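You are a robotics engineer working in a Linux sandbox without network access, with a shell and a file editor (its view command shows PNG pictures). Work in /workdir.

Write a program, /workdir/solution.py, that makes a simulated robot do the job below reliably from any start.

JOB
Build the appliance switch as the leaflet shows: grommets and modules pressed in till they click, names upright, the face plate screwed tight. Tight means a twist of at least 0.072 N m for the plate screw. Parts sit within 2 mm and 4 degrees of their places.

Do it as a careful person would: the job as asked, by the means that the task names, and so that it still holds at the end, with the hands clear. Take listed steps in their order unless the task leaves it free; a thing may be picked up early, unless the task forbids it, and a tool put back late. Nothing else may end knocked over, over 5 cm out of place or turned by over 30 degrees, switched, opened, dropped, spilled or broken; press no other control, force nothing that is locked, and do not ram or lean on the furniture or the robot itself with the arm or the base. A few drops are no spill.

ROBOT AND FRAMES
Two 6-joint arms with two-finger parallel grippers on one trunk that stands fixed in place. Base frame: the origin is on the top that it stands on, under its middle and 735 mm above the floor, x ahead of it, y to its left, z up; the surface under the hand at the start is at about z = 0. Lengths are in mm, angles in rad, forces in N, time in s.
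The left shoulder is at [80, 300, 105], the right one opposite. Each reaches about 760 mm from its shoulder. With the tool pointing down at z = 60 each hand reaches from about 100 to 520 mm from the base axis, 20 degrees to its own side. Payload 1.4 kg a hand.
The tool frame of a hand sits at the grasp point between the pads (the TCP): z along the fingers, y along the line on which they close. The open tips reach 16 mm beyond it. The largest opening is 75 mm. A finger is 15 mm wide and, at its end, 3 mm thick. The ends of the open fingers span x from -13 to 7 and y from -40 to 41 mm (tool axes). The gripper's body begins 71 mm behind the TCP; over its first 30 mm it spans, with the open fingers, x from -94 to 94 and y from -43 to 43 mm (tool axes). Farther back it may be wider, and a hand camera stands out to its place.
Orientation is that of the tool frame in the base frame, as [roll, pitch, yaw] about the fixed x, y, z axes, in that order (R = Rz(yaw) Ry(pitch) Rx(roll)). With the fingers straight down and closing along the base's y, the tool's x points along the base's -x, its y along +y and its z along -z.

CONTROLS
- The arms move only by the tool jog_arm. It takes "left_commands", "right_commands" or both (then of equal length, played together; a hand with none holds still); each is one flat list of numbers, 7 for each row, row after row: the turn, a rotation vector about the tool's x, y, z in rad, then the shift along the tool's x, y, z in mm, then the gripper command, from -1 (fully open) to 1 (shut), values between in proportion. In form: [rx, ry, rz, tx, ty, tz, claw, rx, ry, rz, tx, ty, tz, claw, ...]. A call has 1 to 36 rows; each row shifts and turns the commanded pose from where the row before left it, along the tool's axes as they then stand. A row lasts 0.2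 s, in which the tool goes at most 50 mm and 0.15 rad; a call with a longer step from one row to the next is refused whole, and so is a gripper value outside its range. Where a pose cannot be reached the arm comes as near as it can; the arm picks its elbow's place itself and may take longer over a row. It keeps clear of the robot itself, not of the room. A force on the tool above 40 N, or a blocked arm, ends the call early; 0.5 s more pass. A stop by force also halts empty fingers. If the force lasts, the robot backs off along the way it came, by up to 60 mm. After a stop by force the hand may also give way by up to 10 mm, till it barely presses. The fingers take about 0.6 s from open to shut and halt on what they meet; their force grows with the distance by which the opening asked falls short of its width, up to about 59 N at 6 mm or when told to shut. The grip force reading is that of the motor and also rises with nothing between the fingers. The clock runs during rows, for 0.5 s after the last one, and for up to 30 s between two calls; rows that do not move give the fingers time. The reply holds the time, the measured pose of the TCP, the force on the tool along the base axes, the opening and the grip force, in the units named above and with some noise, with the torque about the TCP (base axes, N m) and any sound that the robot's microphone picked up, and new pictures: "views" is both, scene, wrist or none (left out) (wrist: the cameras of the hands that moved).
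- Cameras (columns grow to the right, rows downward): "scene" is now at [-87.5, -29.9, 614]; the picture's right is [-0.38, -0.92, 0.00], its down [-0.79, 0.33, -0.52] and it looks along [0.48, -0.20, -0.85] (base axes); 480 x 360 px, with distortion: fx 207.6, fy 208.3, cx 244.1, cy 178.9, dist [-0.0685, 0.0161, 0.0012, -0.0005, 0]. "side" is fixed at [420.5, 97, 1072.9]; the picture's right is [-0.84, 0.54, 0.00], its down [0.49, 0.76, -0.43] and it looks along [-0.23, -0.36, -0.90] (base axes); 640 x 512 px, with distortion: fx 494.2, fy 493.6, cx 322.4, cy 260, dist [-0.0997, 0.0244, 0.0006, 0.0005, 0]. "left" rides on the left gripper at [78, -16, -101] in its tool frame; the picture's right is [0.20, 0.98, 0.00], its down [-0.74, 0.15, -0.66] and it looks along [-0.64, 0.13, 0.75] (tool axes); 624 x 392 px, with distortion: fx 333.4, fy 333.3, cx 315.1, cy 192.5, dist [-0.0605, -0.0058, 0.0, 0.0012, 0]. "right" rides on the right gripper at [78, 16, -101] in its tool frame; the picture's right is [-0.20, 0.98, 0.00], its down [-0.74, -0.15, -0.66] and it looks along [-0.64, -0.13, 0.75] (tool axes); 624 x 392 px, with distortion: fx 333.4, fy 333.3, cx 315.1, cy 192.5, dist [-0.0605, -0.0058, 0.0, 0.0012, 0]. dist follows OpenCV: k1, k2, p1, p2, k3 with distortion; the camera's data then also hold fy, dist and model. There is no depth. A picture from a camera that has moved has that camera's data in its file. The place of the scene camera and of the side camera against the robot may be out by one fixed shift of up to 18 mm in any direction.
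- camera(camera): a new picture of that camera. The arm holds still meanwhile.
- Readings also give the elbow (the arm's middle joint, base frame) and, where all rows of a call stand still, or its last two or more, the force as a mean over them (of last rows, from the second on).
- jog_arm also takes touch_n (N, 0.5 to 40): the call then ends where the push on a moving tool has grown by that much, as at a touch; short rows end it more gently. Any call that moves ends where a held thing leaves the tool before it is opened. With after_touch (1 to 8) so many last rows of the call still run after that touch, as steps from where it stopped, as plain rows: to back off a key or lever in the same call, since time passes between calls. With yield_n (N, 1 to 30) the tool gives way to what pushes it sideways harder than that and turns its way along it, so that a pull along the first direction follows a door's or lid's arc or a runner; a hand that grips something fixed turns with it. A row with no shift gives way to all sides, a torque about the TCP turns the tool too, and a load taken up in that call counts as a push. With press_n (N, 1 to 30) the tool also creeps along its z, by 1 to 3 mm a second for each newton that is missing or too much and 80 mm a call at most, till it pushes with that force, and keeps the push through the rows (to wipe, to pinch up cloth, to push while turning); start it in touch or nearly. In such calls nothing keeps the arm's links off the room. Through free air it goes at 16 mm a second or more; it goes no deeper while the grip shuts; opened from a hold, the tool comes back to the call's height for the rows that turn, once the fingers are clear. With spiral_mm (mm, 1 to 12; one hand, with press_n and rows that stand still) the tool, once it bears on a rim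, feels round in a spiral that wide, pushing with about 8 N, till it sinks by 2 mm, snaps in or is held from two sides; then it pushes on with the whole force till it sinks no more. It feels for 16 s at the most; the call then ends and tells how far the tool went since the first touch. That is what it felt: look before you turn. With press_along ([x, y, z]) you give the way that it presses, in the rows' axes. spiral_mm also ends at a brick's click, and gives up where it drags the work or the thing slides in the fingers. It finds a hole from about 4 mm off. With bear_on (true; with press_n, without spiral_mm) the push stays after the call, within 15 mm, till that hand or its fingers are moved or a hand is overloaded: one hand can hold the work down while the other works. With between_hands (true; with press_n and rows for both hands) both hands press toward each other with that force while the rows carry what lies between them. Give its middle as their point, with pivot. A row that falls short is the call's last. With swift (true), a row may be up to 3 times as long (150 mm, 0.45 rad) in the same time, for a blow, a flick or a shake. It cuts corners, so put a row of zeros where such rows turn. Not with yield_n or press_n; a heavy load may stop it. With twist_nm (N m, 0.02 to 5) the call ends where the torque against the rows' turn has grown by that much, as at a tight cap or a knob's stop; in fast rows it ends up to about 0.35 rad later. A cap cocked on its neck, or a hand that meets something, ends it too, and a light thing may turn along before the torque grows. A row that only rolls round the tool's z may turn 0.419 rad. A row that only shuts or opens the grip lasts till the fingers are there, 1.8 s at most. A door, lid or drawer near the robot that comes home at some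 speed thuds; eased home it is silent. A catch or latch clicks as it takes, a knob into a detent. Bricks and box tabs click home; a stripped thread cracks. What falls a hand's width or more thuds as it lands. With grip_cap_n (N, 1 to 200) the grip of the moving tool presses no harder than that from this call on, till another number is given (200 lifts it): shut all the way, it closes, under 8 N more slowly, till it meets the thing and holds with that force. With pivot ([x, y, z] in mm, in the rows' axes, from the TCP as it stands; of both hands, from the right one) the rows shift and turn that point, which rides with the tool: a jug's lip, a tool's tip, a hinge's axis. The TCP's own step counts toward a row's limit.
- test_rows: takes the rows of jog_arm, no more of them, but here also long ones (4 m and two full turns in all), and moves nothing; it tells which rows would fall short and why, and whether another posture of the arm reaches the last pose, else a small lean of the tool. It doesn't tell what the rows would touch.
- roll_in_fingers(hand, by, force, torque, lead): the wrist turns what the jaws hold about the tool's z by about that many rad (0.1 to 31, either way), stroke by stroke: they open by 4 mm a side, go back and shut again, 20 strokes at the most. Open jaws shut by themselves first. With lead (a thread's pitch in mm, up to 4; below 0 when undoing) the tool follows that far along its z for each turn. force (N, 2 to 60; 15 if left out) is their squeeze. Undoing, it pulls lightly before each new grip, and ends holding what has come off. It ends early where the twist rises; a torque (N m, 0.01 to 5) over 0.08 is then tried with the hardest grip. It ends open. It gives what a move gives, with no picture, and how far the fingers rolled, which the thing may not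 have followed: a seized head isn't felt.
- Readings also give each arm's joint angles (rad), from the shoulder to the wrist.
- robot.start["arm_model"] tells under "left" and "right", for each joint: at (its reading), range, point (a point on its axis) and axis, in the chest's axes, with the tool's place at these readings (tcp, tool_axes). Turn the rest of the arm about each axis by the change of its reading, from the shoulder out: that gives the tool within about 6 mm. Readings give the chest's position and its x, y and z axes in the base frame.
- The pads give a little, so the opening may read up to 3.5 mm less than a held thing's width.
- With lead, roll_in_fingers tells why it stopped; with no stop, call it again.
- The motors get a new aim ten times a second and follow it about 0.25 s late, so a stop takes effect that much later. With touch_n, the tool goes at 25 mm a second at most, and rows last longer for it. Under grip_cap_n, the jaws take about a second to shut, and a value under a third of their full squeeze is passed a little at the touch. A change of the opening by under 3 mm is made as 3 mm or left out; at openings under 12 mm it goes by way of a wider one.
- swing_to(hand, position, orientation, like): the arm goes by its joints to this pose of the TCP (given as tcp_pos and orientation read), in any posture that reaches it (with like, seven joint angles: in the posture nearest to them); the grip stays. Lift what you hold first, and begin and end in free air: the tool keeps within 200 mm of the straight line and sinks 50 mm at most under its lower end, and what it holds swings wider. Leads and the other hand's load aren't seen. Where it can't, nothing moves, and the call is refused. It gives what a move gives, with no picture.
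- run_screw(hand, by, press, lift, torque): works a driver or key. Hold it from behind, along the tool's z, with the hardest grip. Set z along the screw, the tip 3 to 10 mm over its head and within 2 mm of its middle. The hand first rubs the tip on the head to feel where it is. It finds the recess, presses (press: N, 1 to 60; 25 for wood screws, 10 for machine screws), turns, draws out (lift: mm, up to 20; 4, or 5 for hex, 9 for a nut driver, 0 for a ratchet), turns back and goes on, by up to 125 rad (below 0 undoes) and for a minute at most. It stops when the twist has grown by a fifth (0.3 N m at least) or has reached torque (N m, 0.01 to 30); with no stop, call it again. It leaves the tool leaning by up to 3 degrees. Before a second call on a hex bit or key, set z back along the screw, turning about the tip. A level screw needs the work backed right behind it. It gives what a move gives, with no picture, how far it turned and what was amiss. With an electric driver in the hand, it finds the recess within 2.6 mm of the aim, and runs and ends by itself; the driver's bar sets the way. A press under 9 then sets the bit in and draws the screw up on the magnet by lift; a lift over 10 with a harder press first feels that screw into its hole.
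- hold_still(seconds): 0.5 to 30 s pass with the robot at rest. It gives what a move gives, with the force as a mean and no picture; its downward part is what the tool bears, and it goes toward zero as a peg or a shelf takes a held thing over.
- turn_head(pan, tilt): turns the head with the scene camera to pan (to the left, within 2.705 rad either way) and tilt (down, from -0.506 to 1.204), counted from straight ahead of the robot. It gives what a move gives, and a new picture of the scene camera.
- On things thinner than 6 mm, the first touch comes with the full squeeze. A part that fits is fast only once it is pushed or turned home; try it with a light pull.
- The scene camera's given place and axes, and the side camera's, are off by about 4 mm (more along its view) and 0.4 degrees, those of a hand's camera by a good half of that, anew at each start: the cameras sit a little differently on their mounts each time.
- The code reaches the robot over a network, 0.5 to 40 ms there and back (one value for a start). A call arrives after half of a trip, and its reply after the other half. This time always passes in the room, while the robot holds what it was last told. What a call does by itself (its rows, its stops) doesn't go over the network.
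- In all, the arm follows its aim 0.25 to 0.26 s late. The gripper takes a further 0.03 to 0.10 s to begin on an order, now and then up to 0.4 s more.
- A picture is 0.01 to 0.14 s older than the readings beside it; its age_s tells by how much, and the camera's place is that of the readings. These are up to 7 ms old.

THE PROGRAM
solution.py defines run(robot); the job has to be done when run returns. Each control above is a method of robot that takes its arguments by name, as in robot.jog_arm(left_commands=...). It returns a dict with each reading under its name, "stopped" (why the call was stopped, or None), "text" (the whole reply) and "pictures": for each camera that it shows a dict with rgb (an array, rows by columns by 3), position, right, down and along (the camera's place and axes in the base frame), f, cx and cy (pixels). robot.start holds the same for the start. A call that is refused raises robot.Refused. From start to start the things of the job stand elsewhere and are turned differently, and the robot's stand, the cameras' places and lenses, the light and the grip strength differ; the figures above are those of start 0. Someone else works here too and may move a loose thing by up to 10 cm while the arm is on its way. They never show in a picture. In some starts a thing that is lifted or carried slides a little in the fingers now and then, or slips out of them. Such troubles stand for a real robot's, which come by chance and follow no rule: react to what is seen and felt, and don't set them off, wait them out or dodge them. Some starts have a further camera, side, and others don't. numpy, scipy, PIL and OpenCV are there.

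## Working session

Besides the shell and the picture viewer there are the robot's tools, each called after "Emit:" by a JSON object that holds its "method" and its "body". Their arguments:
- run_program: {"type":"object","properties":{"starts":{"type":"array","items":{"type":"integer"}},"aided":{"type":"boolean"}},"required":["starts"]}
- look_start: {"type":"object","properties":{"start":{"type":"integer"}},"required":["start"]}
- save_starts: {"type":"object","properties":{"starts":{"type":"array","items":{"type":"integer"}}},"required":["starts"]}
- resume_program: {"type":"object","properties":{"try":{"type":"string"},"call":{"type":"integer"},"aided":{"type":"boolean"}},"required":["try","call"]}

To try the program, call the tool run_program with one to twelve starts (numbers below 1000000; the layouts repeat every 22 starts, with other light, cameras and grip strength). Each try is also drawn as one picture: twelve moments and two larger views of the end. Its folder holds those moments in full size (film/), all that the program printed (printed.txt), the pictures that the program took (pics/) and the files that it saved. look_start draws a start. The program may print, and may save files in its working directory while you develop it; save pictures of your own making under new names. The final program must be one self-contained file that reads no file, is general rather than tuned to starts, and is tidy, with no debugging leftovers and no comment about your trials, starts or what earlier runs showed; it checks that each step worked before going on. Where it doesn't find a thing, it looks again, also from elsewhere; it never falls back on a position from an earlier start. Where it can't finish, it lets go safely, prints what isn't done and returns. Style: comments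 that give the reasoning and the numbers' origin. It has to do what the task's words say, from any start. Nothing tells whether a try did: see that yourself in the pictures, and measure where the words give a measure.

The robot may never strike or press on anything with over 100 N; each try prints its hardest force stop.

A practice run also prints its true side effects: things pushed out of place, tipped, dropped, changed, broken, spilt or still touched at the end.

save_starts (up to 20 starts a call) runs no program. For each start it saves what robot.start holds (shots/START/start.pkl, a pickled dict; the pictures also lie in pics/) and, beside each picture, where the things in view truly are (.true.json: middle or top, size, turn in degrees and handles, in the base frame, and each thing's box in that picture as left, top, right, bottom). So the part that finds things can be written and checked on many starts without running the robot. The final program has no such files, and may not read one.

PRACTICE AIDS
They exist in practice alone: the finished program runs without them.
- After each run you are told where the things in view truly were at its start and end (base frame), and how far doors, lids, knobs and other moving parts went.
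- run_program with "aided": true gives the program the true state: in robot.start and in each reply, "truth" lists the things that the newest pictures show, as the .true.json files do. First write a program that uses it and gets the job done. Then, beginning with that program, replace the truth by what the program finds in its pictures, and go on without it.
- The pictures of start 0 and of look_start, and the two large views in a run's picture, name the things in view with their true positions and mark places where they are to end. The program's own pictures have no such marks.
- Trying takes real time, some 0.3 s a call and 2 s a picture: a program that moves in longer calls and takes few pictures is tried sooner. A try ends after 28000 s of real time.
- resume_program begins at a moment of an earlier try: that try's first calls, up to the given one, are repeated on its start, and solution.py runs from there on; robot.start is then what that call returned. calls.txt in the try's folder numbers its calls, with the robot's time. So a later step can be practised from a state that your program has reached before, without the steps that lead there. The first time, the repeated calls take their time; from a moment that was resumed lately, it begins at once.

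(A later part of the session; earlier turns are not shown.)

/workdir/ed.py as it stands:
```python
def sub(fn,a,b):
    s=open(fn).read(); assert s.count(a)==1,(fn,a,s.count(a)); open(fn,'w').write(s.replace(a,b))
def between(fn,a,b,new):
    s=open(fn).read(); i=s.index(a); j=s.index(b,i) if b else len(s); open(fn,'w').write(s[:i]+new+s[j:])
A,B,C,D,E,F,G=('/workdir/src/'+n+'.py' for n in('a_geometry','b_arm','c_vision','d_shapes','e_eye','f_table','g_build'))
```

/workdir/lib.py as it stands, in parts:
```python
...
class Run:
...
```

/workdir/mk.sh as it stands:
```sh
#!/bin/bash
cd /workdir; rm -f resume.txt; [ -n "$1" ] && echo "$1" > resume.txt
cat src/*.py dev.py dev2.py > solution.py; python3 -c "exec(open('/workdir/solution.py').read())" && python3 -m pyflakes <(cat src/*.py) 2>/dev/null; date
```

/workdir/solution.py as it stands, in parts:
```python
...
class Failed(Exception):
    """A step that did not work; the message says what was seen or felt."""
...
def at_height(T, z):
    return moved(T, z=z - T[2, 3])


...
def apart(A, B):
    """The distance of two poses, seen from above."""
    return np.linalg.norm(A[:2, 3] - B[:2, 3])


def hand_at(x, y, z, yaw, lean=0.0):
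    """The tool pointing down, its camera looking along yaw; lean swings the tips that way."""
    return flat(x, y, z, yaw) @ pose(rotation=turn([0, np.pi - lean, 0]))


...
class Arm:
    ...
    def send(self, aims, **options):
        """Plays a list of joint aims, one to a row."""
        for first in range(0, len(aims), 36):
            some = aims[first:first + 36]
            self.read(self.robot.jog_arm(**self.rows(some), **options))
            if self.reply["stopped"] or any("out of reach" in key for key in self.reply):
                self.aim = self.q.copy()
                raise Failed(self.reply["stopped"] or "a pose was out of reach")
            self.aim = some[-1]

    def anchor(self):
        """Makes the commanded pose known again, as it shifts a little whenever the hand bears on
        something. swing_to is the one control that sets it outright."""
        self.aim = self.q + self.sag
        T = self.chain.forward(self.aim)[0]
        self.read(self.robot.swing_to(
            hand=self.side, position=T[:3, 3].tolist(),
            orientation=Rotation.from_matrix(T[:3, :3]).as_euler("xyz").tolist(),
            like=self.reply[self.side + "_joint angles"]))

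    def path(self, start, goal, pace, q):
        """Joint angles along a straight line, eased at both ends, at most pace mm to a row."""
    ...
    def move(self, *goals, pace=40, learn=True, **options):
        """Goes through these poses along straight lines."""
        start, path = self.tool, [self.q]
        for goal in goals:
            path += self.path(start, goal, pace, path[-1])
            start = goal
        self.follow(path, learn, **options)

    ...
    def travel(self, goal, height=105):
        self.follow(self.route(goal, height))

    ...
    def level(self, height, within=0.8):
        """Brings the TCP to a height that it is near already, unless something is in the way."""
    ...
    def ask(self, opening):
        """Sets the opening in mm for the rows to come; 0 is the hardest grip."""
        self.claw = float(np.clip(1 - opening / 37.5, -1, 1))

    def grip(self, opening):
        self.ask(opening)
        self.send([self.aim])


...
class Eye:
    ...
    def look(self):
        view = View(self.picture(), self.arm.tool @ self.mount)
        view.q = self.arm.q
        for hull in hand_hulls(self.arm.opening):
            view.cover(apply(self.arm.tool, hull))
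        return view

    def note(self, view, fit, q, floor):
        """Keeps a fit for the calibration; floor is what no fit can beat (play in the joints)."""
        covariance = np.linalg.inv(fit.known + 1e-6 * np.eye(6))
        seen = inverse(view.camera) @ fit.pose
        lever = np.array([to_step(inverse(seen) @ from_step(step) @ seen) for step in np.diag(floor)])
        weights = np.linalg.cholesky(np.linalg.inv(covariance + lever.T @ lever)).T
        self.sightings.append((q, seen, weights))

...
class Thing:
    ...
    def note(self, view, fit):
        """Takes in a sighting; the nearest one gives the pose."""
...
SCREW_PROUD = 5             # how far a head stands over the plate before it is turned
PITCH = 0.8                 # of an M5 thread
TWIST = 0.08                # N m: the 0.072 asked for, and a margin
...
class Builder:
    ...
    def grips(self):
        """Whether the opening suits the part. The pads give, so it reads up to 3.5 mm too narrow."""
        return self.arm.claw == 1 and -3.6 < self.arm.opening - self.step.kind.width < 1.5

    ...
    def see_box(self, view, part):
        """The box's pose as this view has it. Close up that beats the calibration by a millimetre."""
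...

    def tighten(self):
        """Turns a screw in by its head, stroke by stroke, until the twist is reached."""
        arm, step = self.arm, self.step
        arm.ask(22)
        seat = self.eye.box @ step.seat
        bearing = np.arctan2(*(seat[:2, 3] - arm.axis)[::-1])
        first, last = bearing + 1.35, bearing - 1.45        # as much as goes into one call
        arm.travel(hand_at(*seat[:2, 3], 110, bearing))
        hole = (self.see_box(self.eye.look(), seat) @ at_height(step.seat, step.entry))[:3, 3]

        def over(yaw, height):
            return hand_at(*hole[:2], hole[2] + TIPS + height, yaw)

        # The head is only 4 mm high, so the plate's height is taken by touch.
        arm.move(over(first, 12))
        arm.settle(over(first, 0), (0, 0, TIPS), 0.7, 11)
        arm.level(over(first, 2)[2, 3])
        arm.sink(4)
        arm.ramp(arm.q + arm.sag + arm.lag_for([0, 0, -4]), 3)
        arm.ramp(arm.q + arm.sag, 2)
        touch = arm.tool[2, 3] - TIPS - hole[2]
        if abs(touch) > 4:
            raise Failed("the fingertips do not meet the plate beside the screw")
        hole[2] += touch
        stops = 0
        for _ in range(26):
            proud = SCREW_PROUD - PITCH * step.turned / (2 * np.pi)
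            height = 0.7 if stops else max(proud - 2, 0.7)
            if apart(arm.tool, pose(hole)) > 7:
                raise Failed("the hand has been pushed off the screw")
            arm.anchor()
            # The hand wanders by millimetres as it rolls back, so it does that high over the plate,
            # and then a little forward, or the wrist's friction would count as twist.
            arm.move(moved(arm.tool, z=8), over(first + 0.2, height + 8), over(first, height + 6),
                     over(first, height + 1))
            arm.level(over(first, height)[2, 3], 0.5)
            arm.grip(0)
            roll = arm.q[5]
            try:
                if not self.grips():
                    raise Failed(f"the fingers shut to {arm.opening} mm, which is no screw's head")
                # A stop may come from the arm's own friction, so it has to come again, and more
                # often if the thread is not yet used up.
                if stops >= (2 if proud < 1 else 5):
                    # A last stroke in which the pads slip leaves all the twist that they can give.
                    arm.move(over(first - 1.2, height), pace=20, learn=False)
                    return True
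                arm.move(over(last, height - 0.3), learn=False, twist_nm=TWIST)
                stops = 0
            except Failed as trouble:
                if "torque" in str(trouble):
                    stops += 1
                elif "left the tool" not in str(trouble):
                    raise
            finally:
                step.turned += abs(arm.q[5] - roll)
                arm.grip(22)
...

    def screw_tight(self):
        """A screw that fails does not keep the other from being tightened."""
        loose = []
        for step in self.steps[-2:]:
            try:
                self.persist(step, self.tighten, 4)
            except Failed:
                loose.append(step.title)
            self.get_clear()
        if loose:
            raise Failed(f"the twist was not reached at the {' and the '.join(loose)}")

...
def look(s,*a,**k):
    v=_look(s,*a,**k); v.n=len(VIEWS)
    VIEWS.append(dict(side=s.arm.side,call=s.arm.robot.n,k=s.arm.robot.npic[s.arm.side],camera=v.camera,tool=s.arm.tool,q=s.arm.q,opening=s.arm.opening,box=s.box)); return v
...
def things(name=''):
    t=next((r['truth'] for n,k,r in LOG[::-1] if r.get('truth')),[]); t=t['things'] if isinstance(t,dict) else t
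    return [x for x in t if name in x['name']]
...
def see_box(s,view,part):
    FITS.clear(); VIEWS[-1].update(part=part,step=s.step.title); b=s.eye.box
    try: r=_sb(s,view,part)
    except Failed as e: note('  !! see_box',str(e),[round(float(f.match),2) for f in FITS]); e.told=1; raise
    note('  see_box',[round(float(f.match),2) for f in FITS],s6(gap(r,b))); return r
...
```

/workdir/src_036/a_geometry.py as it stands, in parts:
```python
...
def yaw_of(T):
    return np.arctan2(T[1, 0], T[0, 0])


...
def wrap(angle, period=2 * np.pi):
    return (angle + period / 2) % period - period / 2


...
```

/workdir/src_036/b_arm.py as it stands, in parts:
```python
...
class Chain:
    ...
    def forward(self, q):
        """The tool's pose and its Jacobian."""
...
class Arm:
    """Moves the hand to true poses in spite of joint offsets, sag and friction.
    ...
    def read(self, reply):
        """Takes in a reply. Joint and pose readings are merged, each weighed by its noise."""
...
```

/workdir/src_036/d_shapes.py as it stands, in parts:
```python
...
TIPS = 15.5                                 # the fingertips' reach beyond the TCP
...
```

```bash
cd /workdir && cat > t71.py <<'E'
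from t13 import *
def tr(r):
    t=r.get('truth') or []
    return t['things'] if isinstance(t,dict) else t
rows=[]
for d in sorted(glob.glob(sys.argv[1])):
    r=Run(d); S=pickle.load(open(d+'/states.pkl','rb'))
    key=[k for k in S if k.startswith('tighten')]
    if not key: continue
    st=pickle.loads(S[key[0]])
    class R: start=r.start
    arm=Arm(R,'right'); arm.offsets=st['arm']['offsets']; M={m[0]:m for m in r.moves}
    def tool(c): return arm.chain.forward(M[c][4]+arm.offsets)[0]
    L=r.log
    for i,(n,k,x) in enumerate(L):
        if 'twist_nm' not in k or i not in M: continue
        a,b=tool(i),tool(i+1)
        def sc(j): return next((s for s in tr(L[j][2]) if s['name']=='plate screw' and np.hypot(*(np.array(s['centre'][:2])-x['right_tcp_pos'][:2]))<20),None)
        s0,s1=sc(i-1),sc(i)
        if not s0 or not s1: continue
        pre=tool(i-1)[2,3]-TIPS if i-1 in M else np.nan
        rows.append((int(d[-2:]),i+1,s0['centre'][2]+9.5,pre,a[2,3]-TIPS,b[2,3]-TIPS,L[i-1][2]['right_opening'],x['right_opening'],np.degrees(wrap(yaw_of(a)-yaw_of(b)-1)+1),(s0['yaw']-s1['yaw']+100)%360-100,bool(x['stopped'])))
R=np.array(rows); ov=R[:,2]-R[:,4]
print(len(R))
for lo in np.arange(0,6,.5):
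    m=(ov>=lo)&(ov<lo+.5)&(R[:,10]==0)
    if m.any(): print('overlap',lo,'n',m.sum(),'open',R[m,6].mean().round(2),R[m,6].min(),'->',R[m,7].mean().round(2),R[m,7].min(),'dz',np.percentile(R[m,5]-R[m,4],[0,10,50,90,100]),'slip',np.percentile(R[m,8]-R[m,9],[0,50,90,100]))
print('shut dz',np.nanpercentile(R[:,4]-R[:,3],[0,10,50,90,100]))
m=R[:,2]<=72.6; print('low: start',np.percentile(R[m,4],[0,10,50,90,100]),'end',np.percentile(R[m,5],[0,10,50,90,100]))
print(R[R[:,10]==1][:,[0,2,4,5,6,7,8,9]])
E
python3 t71.py 'runs/03[67]*'
```

```text
405
overlap 1.5 n 1 open 7.5 7.5 -> 7.7 7.7 dz [-0.23 -0.23 -0.23 -0.23 -0.23] slip [2.58 2.58 2.58 2.58]
overlap 2.0 n 3 open 7.3 7.2 -> 7.17 7.0 dz [-0.64 -0.61 -0.5  -0.17 -0.09] slip [ 6.09  6.56 13.71 15.5 ]
overlap 2.5 n 9 open 7.34 7.2 -> 7.34 7.2 dz [-0.75 -0.62 -0.34  0.29  0.35] slip [ -1.86   4.08 139.77 141.17]
overlap 3.0 n 12 open 7.49 7.2 -> 7.52 7.1 dz [-0.84 -0.35 -0.05  0.17  0.38] slip [-11.62   3.06 126.98 146.47]
overlap 3.5 n 25 open 7.59 7.0 -> 7.56 7.0 dz [-0.77 -0.57 -0.18  0.22  0.7 ] slip [ -5.18   0.75   7.19 147.25]
overlap 4.0 n 36 open 7.66 7.2 -> 7.65 7.2 dz [-0.92 -0.65 -0.17  0.3   1.5 ] slip [ -5.79   1.91  10.56 157.49]
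overlap 4.5 n 53 open 7.71 7.4 -> 7.69 7.2 dz [-1.09 -0.59 -0.2   0.22  0.85] slip [-3.05  1.93 11.15 14.71]
overlap 5.0 n 80 open 7.72 7.4 -> 7.61 0.0 dz [-1.74 -0.7  -0.17  0.22 30.47] slip [-9.29  5.49 12.8  15.65]
overlap 5.5 n 77 open 7.69 7.4 -> 7.71 7.6 dz [-0.91 -0.49 -0.09  0.22  0.4 ] slip [-3.9   6.04 12.19 14.7 ]
shut dz [-1.69 -0.68 -0.03  0.45  1.44]
low: start [66.93 67.6  68.35 69.13 70.75] end [67.22 67.68 68.32 69.09 72.69]
[[ 72.    71.5   68.37  68.61   7.5    7.5   49.94   8.  ]
 [ 72.    71.5   68.59  68.65   7.3    7.5  147.94   4.  ]
 [ 72.    71.5   68.    67.98   7.8    7.3  153.35 129.  ]
 [ 72.    71.5   68.05  68.17   7.7    7.7    2.99   0.  ]
 [ 84.    71.5   68.16  67.7    7.6    7.6  148.96 149.  ]
 [ 84.    71.5   68.55  68.81   7.3    7.6   25.14  11.  ]
 [ 85.    71.5   68.86  68.69   7.1    7.3  136.72 127.  ]
 [ 85.    71.5   68.58  68.52   7.3    7.1   15.76   8.  ]
 [ 85.    71.5   68.37  68.23   7.3    7.1   24.6    6.  ]
 [ 85.    71.5   67.83  67.74   7.4    7.4    0.5    0.  ]
 [ 86.    74.5   69.14  69.45   7.8    7.8    5.     3.  ]
 [ 86.    71.5   67.56  68.26   7.4    7.4  123.68 122.  ]
 [ 86.    71.5   67.99  68.24   7.4    7.    22.34  12.  ]
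 [ 86.    72.5   67.77  67.3    7.8    7.8   82.5   84.  ]
 [ 86.    71.5   68.15  68.24   7.4    7.    32.7   25.  ]
 [ 86.    71.5   67.88  68.09   7.4    7.4    9.8    9.  ]
 [ 87.    73.5   67.7   69.76   7.7    7.3  126.3  127.  ]
 [ 87.    71.5   69.61  69.26   7.3    7.3   46.61  38.  ]
 [ 87.    71.5   69.53  69.93   7.3    7.3    0.57   1.  ]
 [ 87.    71.5   69.    68.87   7.3    7.3   30.8   12.  ]
 [ 87.    71.5   70.75  72.69   7.5    0.     3.61   0.  ]
 [ 87.    71.5   70.34  69.73   7.3    7.5  102.96   0.  ]
 [ 87.    71.5   69.49  69.07   7.3    7.5    8.22   0.  ]
 [ 88.    71.5   68.33  68.48   7.     7.   143.24 146.  ]
 [ 88.    71.5   68.26  68.78   7.4    7.4    7.76   1.  ]
 [ 88.    71.5   68.41  68.78   7.4    7.4   12.16   0.  ]
 [ 88.    71.5   68.01  68.64   7.4    7.4   44.35  21.  ]
 [ 88.    71.5   68.54  68.97   7.4    7.4    5.96   0.  ]
 [ 89.    71.5   68.43  68.68   7.4    7.    34.29  14.  ]
 [ 89.    71.5   69.17  69.09   7.4    7.4   34.01   1.  ]
 [ 89.    71.5   68.46  68.5    7.4    7.   154.89 134.  ]
 [ 89.    71.5   67.83  68.41   7.4    7.4    2.95   0.  ]
 [ 90.    74.5   68.9   68.94   7.7    7.7  140.1  139.  ]
 [ 90.    71.5   68.4   68.3    7.7    7.7  128.74 130.  ]
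 [ 90.    71.5   67.96  68.45   7.7    7.7   22.32  22.  ]
 [ 90.    71.5   68.2   68.49   7.4    7.4  126.65 115.  ]
 [ 90.    71.5   68.41  68.93   7.4    7.4    0.82   1.  ]
 [ 91.    78.5   71.67  70.47   7.6    8.    95.66 100.  ]
 [ 91.    71.5   68.15  68.13   7.2    7.2  119.67 113.  ]
 [ 91.    71.5   68.07  68.32   7.6    7.2   43.49   6.  ]
 [ 91.    71.5   68.12  68.08   7.2    7.6   26.82  12.  ]
 [ 91.    71.5   68.37  68.     7.2    7.2   13.26   1.  ]
 [ 91.    71.5   68.34  67.96   7.2    7.2   16.18   0.  ]
 [ 92.    71.5   68.59  67.87   7.8    7.6  128.61 128.  ]
 [ 92.    71.5   68.51  68.23   7.8    7.8    2.58   0.  ]
 [ 92.    71.5   68.2   68.16   7.3    7.3    1.12   1.  ]
 [ 92.    71.5   67.27  67.84   7.6    7.6    0.65   0.  ]
 [ 93.    71.5   68.59  68.78   7.6    7.2  147.85 146.  ]
 [ 93.    71.5   68.65  69.06   7.2    7.2   58.65  21.  ]
 [ 93.    73.5   67.78  67.95   7.6    7.6  116.64 112.  ]
 [ 93.    71.5   67.67  68.8    7.6    7.2  131.75  55.  ]
 [ 93.    71.5   68.06  68.52   7.2    7.2    2.48   0.  ]
 [ 94.    71.5   67.44  69.66   7.6    7.6  142.92 140.  ]
 [ 94.    71.5   68.64  68.47   7.4    7.4    1.27   1.  ]
 [ 94.    71.5   68.31  68.43   7.4    7.6   13.19   0.  ]
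 [ 94.    71.5   68.09  68.59   7.4    7.4   79.56   1.  ]
 [ 94.    71.5   67.58  68.51   7.4    7.4   43.63   1.  ]
 [ 95.    71.5   67.38  67.72   7.6    7.6   16.56   1.  ]
 [ 95.    71.5   67.9   68.2    7.2    7.2    1.6    0.  ]
 [ 95.    71.5   68.29  68.45   7.2    7.2   15.72   7.  ]
 [ 95.    71.5   68.24  68.33   7.4    7.2   43.4   11.  ]]
```

```bash
cd /workdir && cat > t72.py <<'E'
from t13 import *
import re
def tr(r):
    t=r.get('truth') or []
    return t['things'] if isinstance(t,dict) else t
free=[];fin=[];slip=[];ret=[]
for d in sorted(glob.glob(sys.argv[1])):
    r=Run(d); L=r.log; M={m[0]:m for m in r.moves}; txt=open(d+'/notes.txt').read()
    for m in re.finditer(r'\[(\d+) v\d+ \d+s\]   tighten done',txt):
        c=int(m[1])-1; x=L[c-1][2]; fin.append((int(d[-2:]),x['right_torque'][2]*1e3,(M[c][3]-M[c][4])[5]*1e3,x['right_opening'],x['right_grip_force'],L[c][2]['right_torque'][2]*1e3))
    for i,(n,k,x) in enumerate(L):
        if 'twist_nm' in k and not x['stopped']:
            def sc(j): return next((s for s in tr(L[j][2]) if s['name']=='plate screw' and np.hypot(*(np.array(s['centre'][:2])-x['right_tcp_pos'][:2]))<20),None)
            s0,s1=sc(i-1),sc(i)
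            if not s0 or not s1: continue
            dy=(s0['yaw']-s1['yaw']+100)%360-100
            (free if dy>120 else slip).append((x['right_torque'][2]*1e3,(M[i+1][3]-M[i+1][4])[5]*1e3,x['right_opening'],dy))
        if 'twist_nm' in k and x['stopped']: ret.append(x['right_torque'][2]*1e3)
    print(d,set(str(x.get('heard')) for n,k,x in L[-400:]))
print('free',np.percentile(np.array(free),[5,25,50,75,95],axis=0).T)
print('slip',np.array(slip)); print('final',np.array(fin)); print('stops',np.percentile(ret,[5,25,50,75,95]))
E
python3 t72.py 'runs/03[67]*'
```

```text
runs/036_start72 {'None'}
runs/037_start84 {'None', 'snap'}
runs/037_start85 {'None'}
runs/037_start86 {'None'}
runs/037_start87 {'None'}
runs/037_start88 {'None'}
runs/037_start89 {'None'}
runs/037_start90 {'None'}
runs/037_start91 {'None'}
runs/037_start92 {'None'}
runs/037_start93 {'None'}
runs/037_start94 {'None'}
runs/037_start95 {'None'}
free [[ 40.    60.    80.   100.   120.  ]
 [  6.33   9.9   12.59  15.53  18.92]
 [  7.4    7.6    7.7    7.8    7.8 ]
 [147.   152.   156.   159.   162.  ]]
slip [[140.    19.33   7.7   13.  ]
 [100.    23.33   7.4   18.  ]
 [180.    27.05   7.2   12.  ]
 [120.    15.35   7.4   20.  ]
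 [ 70.    14.7    7.4    2.  ]
 [140.    22.01   7.4   20.  ]]
final [[ 72.   170.    26.68   7.5   50.    80.  ]
 [ 72.   180.    28.91   7.3   49.9   70.  ]
 [ 84.   230.    31.95   7.3   54.3   80.  ]
 [ 85.   210.    25.66   7.1   58.9    0.  ]
 [ 85.   190.    24.94   7.3   58.9   80.  ]
 [ 86.   170.    27.03   7.4   59.6  -10.  ]
 [ 86.   160.    25.2    7.4   60.5  -40.  ]
 [ 87.   190.    31.46   7.3   55.2   80.  ]
 [ 87.   150.    21.25   7.7   55.8   90.  ]
 [ 88.    70.     9.1    7.4   58.8   30.  ]
 [ 88.   180.    17.37   7.4   59.6   80.  ]
 [ 89.   210.    28.31   7.4   56.8  100.  ]
 [ 89.   120.    17.97   7.4   56.9   80.  ]
 [ 90.   150.    13.44   7.4   58.2   70.  ]
 [ 90.   140.    22.01   7.7   58.1   60.  ]
 [ 91.   140.    12.     7.2   57.7   70.  ]
 [ 91.   170.    23.69   7.2   57.8   80.  ]
 [ 92.   160.    19.34   7.8   55.   120.  ]
 [ 92.   110.    22.74   7.6   55.5   60.  ]
 [ 93.   160.    34.73   7.2   50.6   40.  ]
 [ 93.   130.    18.84   7.6   50.9  110.  ]
 [ 94.   170.    20.19   7.4   49.6   50.  ]
 [ 94.    70.    13.97   7.4   49.7    0.  ]
 [ 95.   190.    27.88   7.2   55.   100.  ]
 [ 95.   140.    26.94   7.2   55.4   50.  ]]
stops [-100.  -80.  -50.  -30.   20.]
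```

```bash
cd /workdir && python3 - <<'E'
from ed import *
sub(B,'''            like=self.reply[self.side + "_joint angles"]))
''','''            like=self.reply[self.side + "_joint angles"]))
        self.check()
''')
sub(B,'''            if self.reply["stopped"] or any("out of reach" in key for key in self.reply):
                self.aim = self.q.copy()
                raise Failed(self.reply["stopped"] or "a pose was out of reach")
            self.aim = some[-1]
''','''            self.check()
            self.aim = some[-1]

    def check(self):
        """After a call that ended early, the commanded pose is the measured one."""
        if self.reply["stopped"] or any("out of reach" in key for key in self.reply):
            self.aim = self.q.copy()
            raise Failed(self.reply["stopped"] or "a pose was out of reach")
''')
between(G,'    def tighten(self):','    def screw_tight','''    def tighten(self):
        """Turns a screw in by its head, stroke by stroke, until the twist is reached."""
        arm, step = self.arm, self.step
        arm.ask(22)
        seat = self.eye.box @ step.seat
        first, last = yaw_of(self.eye.box) + 1.3, yaw_of(self.eye.box) - 1.3
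        arm.travel(hand_at(*seat[:2, 3], 110, (first + last) / 2))
        hole = self.see_box(self.eye.look(), seat) @ at_height(step.seat, step.entry)

        def over(yaw, height):
            return hand_at(*hole[:2, 3], step.entry + TIPS + height, yaw)

        stops = 0
        for _ in range(28):
            proud = SCREW_PROUD - PITCH * step.turned / (2 * np.pi)
            # Fingertips that scrape the plate catch on it, and a seated head is 4 mm high.
            height = 1 if stops else max(proud, 1)
            if apart(arm.tool, hole) > 7:
                raise Failed("the hand has been pushed off the screw")
            arm.anchor()
            # The hand wanders by millimetres as it rolls back, so it does that high over the plate,
            # and then a little forward, or the wrist's friction would count as twist.
            arm.move(at_height(arm.tool, over(first, height + 8)[2, 3]), over(first + 0.2, height + 8),
                     over(first, height + 6), over(first, height + 1.5))
            arm.level(over(first, height)[2, 3], 0.5)
            arm.grip(0)
            roll = arm.q[5]
            try:
                if not self.grips():
                    raise Failed(f"the fingers shut to {arm.opening} mm, which is no screw's head")
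                # A stop may come from the arm's own friction, so it has to come again, and more
                # often if the thread is not yet used up.
                if stops >= (2 if proud < 1 else 5):
                    # A last stroke in which the pads slip leaves all the twist that they can give.
                    arm.move(over(first - 1.2, height), pace=20, learn=False)
                    return True
                arm.move(over(last, height), learn=False, twist_nm=TWIST)
                stops = 0
            except Failed as trouble:
                if "torque" in str(trouble):
                    stops += 1
                elif "left the tool" not in str(trouble):
                    raise
            finally:
                step.turned += abs(arm.q[5] - roll)
                arm.grip(22)
        raise Failed("the twist does not rise")

''')
E
cat > dev5.py <<'E'

# ---- how much twist the pads give
_t=Builder.tighten
def tighten(s):
    _t(s); arm,step=s.arm,s.step
    hole=arm.tool[:2,3]; first=1.3
    def over(yaw,h): return hand_at(*hole,68+TIPS+h,yaw)
    def yaw():
        T=[x for x in things('plate screw') if np.linalg.norm(np.array(x['centre'][:2])-hole)<20]; return T[0]['yaw'] if T else None
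    for h,tw in [(h,tw) for h in (1,1.8,0.4) for tw in (.08,.11,.14,.18,.24)]:
        arm.anchor(); arm.move(at_height(arm.tool,over(first,9)[2,3]),over(first+.2,9),over(first,7),over(first,h+1.5)); arm.level(over(first,h)[2,3],.4); arm.grip(0)
        q=arm.q[5]; y=yaw(); z=arm.tool[2,3]-TIPS; o=arm.opening; why=''
        try: arm.move(over(first-1.6,h),learn=False,twist_nm=tw)
        except Failed as e: why=str(e)[30:50]
        note('XX',h,tw,'z',z,arm.tool[2,3]-TIPS,'open',o,arm.opening,'roll %.0f'%np.degrees(arm.q[5]-q),'yaw',y,yaw(),'T',arm.reply['right_torque'][2],why)
        arm.grip(22)
    return True
Builder.tighten=tighten
E
./mk.sh "037_start94|tighten left screw"; cat dev5.py >> solution.py; grep '== tighten' runs/037_start9[45]/notes.txt
```

```text
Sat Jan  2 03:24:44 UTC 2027
runs/037_start94/notes.txt:[718 v191 1126s] == tighten left screw call 718
runs/037_start94/notes.txt:[858 v192 1554s] == tighten right screw call 858
runs/037_start95/notes.txt:[633 v162 1004s] == tighten left screw call 633
runs/037_start95/notes.txt:[813 v166 1506s] == tighten right screw call 813
```

Emit:
{"method": "resume_program", "body": {"try": "037_start94", "call": 718, "aided": true}}

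```text
start 94: the program ran to its end; ended at 2736 s after 611 calls; force stops 0; side effects: none; picture: runs/038_start94/film.png
truly, at the start (base frame, mm): grid yoke middle [171.0, -64.0, 22.0], turned -93.0 degrees; grid yoke middle [249.0, -69.0, 22.0], turned -93.0 degrees; face plate middle [375.0, -76.0, 22.0], turned -93.0 degrees; cable grommet middle [402.0, -461.0, 8.0], turned -79.0 degrees; cable grommet middle [384.0, -511.0, 8.0], turned -84.0 degrees; oven switch module middle [386.0, -557.0, 17.0], turned -97.0 degrees; hob switch module middle [121.0, -514.0, 17.0], turned -119.0 degrees; hood switch module middle [211.0, -569.0, 17.0], turned -60.0 degrees; boiling tap switch module middle [163.0, -352.0, 17.0], turned -59.0 degrees; fridge switch module middle [153.0, -590.0, 17.0], turned -91.0 degrees; freezer switch module middle [319.0, -599.0, 17.0], turned -96.0 degrees; dishwasher switch module middle [304.0, -505.0, 17.0], turned -109.0 degrees; wine cooler switch module middle [327.0, -456.0, 17.0], turned -103.0 degrees; leg socket middle [356.0, 243.0, 28.0], turned -90.0 degrees; levelling foot middle [465.0, 243.0, 21.0], turned -90.0 degrees; socket block middle [310.0, 243.0, 9.0], turned -90.0 degrees
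truly, at the end (base frame, mm): grid yoke middle [322.0, -293.0, 52.0], turned -90.0 degrees; grid yoke middle [385.0, -294.0, 52.0], turned -90.0 degrees; face plate middle [353.0, -294.0, 64.0], turned -90.0 degrees; cable grommet middle [366.0, -266.0, 23.0], turned -139.0 degrees; cable grommet middle [365.0, -322.0, 23.0], turned 6.0 degrees; oven switch module middle [386.0, -253.0, 55.0], turned -90.0 degrees; hob switch module middle [386.0, -280.0, 55.0], turned -91.0 degrees; hood switch module middle [385.0, -307.0, 55.0], turned -91.0 degrees; boiling tap switch module middle [385.0, -334.0, 55.0], turned -90.0 degrees; fridge switch module middle [322.0, -253.0, 56.0], turned -91.0 degrees; freezer switch module middle [322.0, -280.0, 55.0], turned -91.0 degrees; dishwasher switch module middle [321.0, -307.0, 55.0], turned -91.0 degrees; wine cooler switch module middle [321.0, -334.0, 55.0], turned -91.0 degrees; leg socket middle [356.0, 243.0, 28.0], turned -90.0 degrees; levelling foot middle [465.0, 243.0, 21.0], turned -90.0 degrees; socket block middle [310.0, 243.0, 9.0], turned -90.0 degrees
truly, parts that move: electric cross screwdriver shaft turns from 0 (shut) to 360 (open) degrees: -0 at the start, -0 to -0 on the way, -0 at the end
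right screw: stopped in row 1 (right hand): the held thing left the tool; the commanded pose is now the measured one
The switch is built.
```

```bash
cd /workdir; cut -c1-130 runs/038_start94/notes.txt | awk '/XX/{print;next} /stroke/{if(!x)print;next} /torque grew/{if(!x)print substr($0,1,50);next} /done/{x=1} /==/{x=0} {print}'
```

```text
[0 v-1 0s] == tighten left screw call 718
[2 v0 1127s]   see_box [0.75, 0.74, 0.74, 0.4, 0.51] [-1.3  1.   0.4  7.8  6.2  0.1]
[8 v0 1149s]   send stroke 7.60 49.30 lag 15 [ 353.2 -234.3   88. ]
[17 v0 1173s]   send stroke 7.40 49.90 lag 18 [ 352.8 -234.    88.5]
[28 v0 1203s]   send stroke 7.60 50.60 lag 11 [ 352.8 -233.4   87.9]
[37 v0 1231s]   send stroke 7.40 50.10 lag 6 [ 352.6 -232.9   87.8]
[45 v0 1259s]   send stroke 7.40 49.80 lag 20 [ 352.8 -233.5   87.2]
[53 v0 1285s]   send stroke 7.40 50.30 lag 11 [ 353.  -234.    86.9]
[60 v0 1312s]   send stroke 7.80 50.00 lag 11 [ 352.9 -234.9   84.5]
[68 v0 1338s]   send stroke 7.40 50.10 lag 10 [ 352.7 -233.6   86.2]
[76 v0 1364s]   send stroke 7.40 49.50 lag 8 [ 352.6 -233.5   86. ]
[84 v0 1388s]   send stroke 7.40 50.20 lag 17 [ 352.3 -233.5   86. ]
[91 v0 1414s]   send stroke 7.60 49.80 lag 11 [ 352.5 -233.7   84.3]
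[98 v0 1440s]   send stroke 7.40 49.80 lag 11 [ 352.4 -233.2   85.5]
[106 v0 1466s]   send stroke 7.40 50.10 lag 17 [ 352.1 -233.1   84.8]
[113 v0 1492s]   send stroke 7.60 50.40 lag 11 [ 352.3 -233.    85.1]
[121 v0 1515s]   !! send stopped in row 26 (right 
[129 v0 1530s]   !! send stopped in row 4 (right hand): the held thing left the tool; the commanded pose is now the measured one
[135 v0 1540s]   !! send stopped in row 7 (right h
[144 v0 1554s]   tighten done
[153 v0 1571s] XX 1 0.08 z 69.78 69.84 open 7.40 7.40 roll 41 yaw -116.00 -117.00 T -0.01 : the torque grew by
[162 v0 1587s] XX 1 0.11 z 69.09 69.00 open 7.40 7.40 roll 42 yaw -117.00 -118.00 T -0.05 : the torque grew by
[170 v0 1606s] XX 1 0.14 z 68.51 68.86 open 7.40 7.40 roll 80 yaw -118.00 -119.00 T 0.15 
[176 v0 1624s] XX 1 0.18 z 68.94 69.29 open 7.40 7.40 roll 80 yaw -119.00 -121.00 T 0.16 
[183 v0 1642s] XX 1 0.24 z 68.96 69.02 open 7.40 7.40 roll 79 yaw -121.00 -122.00 T 0.18 
[189 v0 1659s] XX 1.80 0.08 z 69.77 70.11 open 7.40 7.40 roll 80 yaw -122.00 -122.00 T 0.19 
[196 v0 1679s] XX 1.80 0.11 z 73.36 71.69 open 0.00 0.00 roll 81 yaw -122.00 -122.00 T 0.08 
[202 v0 1697s] XX 1.80 0.14 z 69.66 70.14 open 7.40 7.40 roll 80 yaw -122.00 -123.00 T 0.16 
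[211 v0 1719s] XX 1.80 0.18 z 69.41 69.64 open 7.40 7.40 roll 79 yaw -123.00 -124.00 T 0.20 
[219 v0 1739s] XX 1.80 0.24 z 68.96 69.50 open 7.40 7.40 roll 79 yaw -124.00 -126.00 T 0.18 
[225 v0 1759s] XX 0.40 0.08 z 68.36 68.82 open 7.40 7.40 roll 80 yaw -126.00 -127.00 T 0.23 
[232 v0 1777s] XX 0.40 0.11 z 68.49 68.66 open 7.40 7.40 roll 80 yaw -127.00 -128.00 T 0.16 
[239 v0 1797s] XX 0.40 0.14 z 68.29 68.80 open 7.40 7.40 roll 79 yaw -128.00 -130.00 T 0.17 
[245 v0 1816s] XX 0.40 0.18 z 67.32 68.73 open 7.60 7.40 roll 80 yaw -129.00 -131.00 T 0.17 
[252 v0 1834s] XX 0.40 0.24 z 68.64 68.82 open 7.40 7.40 roll 80 yaw -131.00 -132.00 T 0.15 
[256 v0 1838s] == tighten right screw call 974
[258 v1 1840s]   see_box [0.86] [-1.8 -0.   0.8  2.   2.9 -0.6]
[263 v1 1861s]   send stroke 7.60 50.00 lag 15 [ 352.4 -353.5   88.9]
[271 v1 1886s]   send stroke 7.60 50.00 lag 14 [ 352.1 -353.1   88.5]
[278 v1 1911s]   send stroke 7.40 49.70 lag 12 [ 352.2 -354.    88. ]
[288 v1 1942s]   send stroke 7.60 50.10 lag 12 [ 352.1 -353.4   88.1]
[299 v1 1971s]   send stroke 7.40 50.00 lag 15 [ 352.3 -353.2   87.1]
[307 v1 1997s]   send stroke 7.40 50.50 lag 10 [ 352.  -352.6   86.9]
[316 v1 2026s]   send stroke 7.60 49.90 lag 15 [ 352.2 -353.3   86.8]
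[323 v1 2052s]   send stroke 7.40 49.80 lag 12 [ 352.1 -353.6   86.8]
[332 v1 2081s]   send stroke 7.60 49.60 lag 8 [ 352.  -353.4   84.2]
[339 v1 2108s]   send stroke 7.60 50.00 lag 14 [ 351.8 -352.7   85.5]
[348 v1 2134s]   send stroke 7.60 49.90 lag 12 [ 351.9 -353.3   85.4]
[355 v1 2157s]   send stroke 7.40 50.20 lag 15 [ 352.4 -354.    85.4]
[362 v1 2182s]   send stroke 7.40 50.40 lag 19 [ 351.9 -353.2   84.9]
[372 v1 2209s]   send stroke 7.60 50.10 lag 8 [ 351.6 -352.8   85.7]
[380 v1 2236s]   send stroke 7.40 50.20 lag 15 [ 351.2 -351.9   85.3]
[390 v1 2255s]   !! send stopped in row 7 (right h
[398 v1 2268s]   !! send stopped in row 7 (right h
[406 v1 2282s]   tighten done
[413 v1 2295s] XX 1 0.08 z 69.24 69.01 open 7.40 7.40 roll 17 yaw -118.00 -119.00 T -0.04  the torque grew by 
[420 v1 2308s] XX 1 0.11 z 69.13 69.00 open 7.40 7.60 roll 44 yaw -119.00 -119.00 T -0.07 : the torque grew by
[427 v1 2326s] XX 1 0.14 z 69.56 69.63 open 7.40 7.40 roll 81 yaw -119.00 -121.00 T 0.16 
[433 v1 2343s] XX 1 0.18 z 69.22 69.76 open 7.40 7.40 roll 81 yaw -121.00 -122.00 T 0.18 
[439 v1 2360s] XX 1 0.24 z 69.29 69.71 open 7.40 7.40 roll 81 yaw -122.00 -123.00 T 0.18 
[445 v1 2380s] XX 1.80 0.08 z 69.31 69.90 open 7.40 7.40 roll 81 yaw -123.00 -124.00 T 0.16 
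[452 v1 2394s]   !! send stopped in row 7 (right hand): the held thing left the tool; the commanded pose is now the measured one
[452 v1 2394s] XX 1.80 0.11 z 70.24 72.11 open 7.40 0.00 roll 20 yaw -124.00 -124.00 T -0.01  the held thing left
[458 v1 2408s] XX 1.80 0.14 z 69.41 70.27 open 7.40 7.40 roll 81 yaw -124.00 -124.00 T 0.14 
[465 v1 2421s]   !! send stopped in row 1 (right hand): the held thing left the tool; the commanded pose is now the measured one
[470 v2 2428s]   see_box [0.83] [-2.2 -0.1  0.7 -1.2  2.4 -7.5]
[494 v2 2478s]   tighten done
[503 v2 2492s] XX 1 0.08 z 67.73 68.09 open 7.40 7.40 roll 1 yaw -127.00 -127.00 T 0.00  the torque grew by 
[512 v2 2510s] XX 1 0.11 z 69.12 69.13 open 7.40 7.40 roll 81 yaw -127.00 -128.00 T 0.22 
[519 v2 2529s] XX 1 0.14 z 68.74 68.89 open 7.40 7.40 roll 81 yaw -128.00 -129.00 T 0.16 
[527 v2 2549s] XX 1 0.18 z 68.62 69.16 open 7.40 7.40 roll 81 yaw -129.00 -130.00 T 0.16 
[537 v2 2572s] XX 1 0.24 z 69.24 69.71 open 7.40 7.40 roll 81 yaw -130.00 -131.00 T 0.22 
[546 v2 2593s] XX 1.80 0.08 z 69.60 69.91 open 7.40 7.40 roll 81 yaw -131.00 -132.00 T 0.19 
[554 v2 2612s] XX 1.80 0.11 z 69.99 70.06 open 7.40 7.40 roll 82 yaw -132.00 -132.00 T 0.18 
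[560 v2 2624s]   !! send stopped in row 3 (right hand): the held thing left the tool; the commanded pose is now the measured one
[560 v2 2624s] XX 1.80 0.14 z 70.19 71.60 open 7.40 0.00 roll 2 yaw -132.00 -132.00 T 0.01  the held thing left
[567 v2 2639s] XX 1.80 0.18 z 69.85 69.94 open 7.40 7.40 roll 81 yaw -132.00 -132.00 T 0.18 
[574 v2 2658s] XX 1.80 0.24 z 69.68 69.97 open 7.40 7.40 roll 81 yaw -132.00 -133.00 T 0.13 
[580 v2 2671s] XX 0.40 0.08 z 68.39 68.49 open 7.40 7.40 roll 6 yaw -133.00 -133.00 T -0.07  the torque grew by 
[587 v2 2681s] XX 0.40 0.11 z 68.51 68.38 open 7.40 7.40 roll 4 yaw -133.00 -133.00 T -0.03  the torque grew by 
[593 v2 2694s] XX 0.40 0.14 z 67.28 68.65 open 7.60 7.40 roll 59 yaw -133.00 -134.00 T -0.04 : the torque grew by
[599 v2 2712s] XX 0.40 0.18 z 67.29 68.66 open 7.60 7.40 roll 82 yaw -134.00 -135.00 T 0.11 
[605 v2 2728s] XX 0.40 0.24 z 68.30 68.64 open 7.40 7.40 roll 82 yaw -135.00 -135.00 T 0.10 
```

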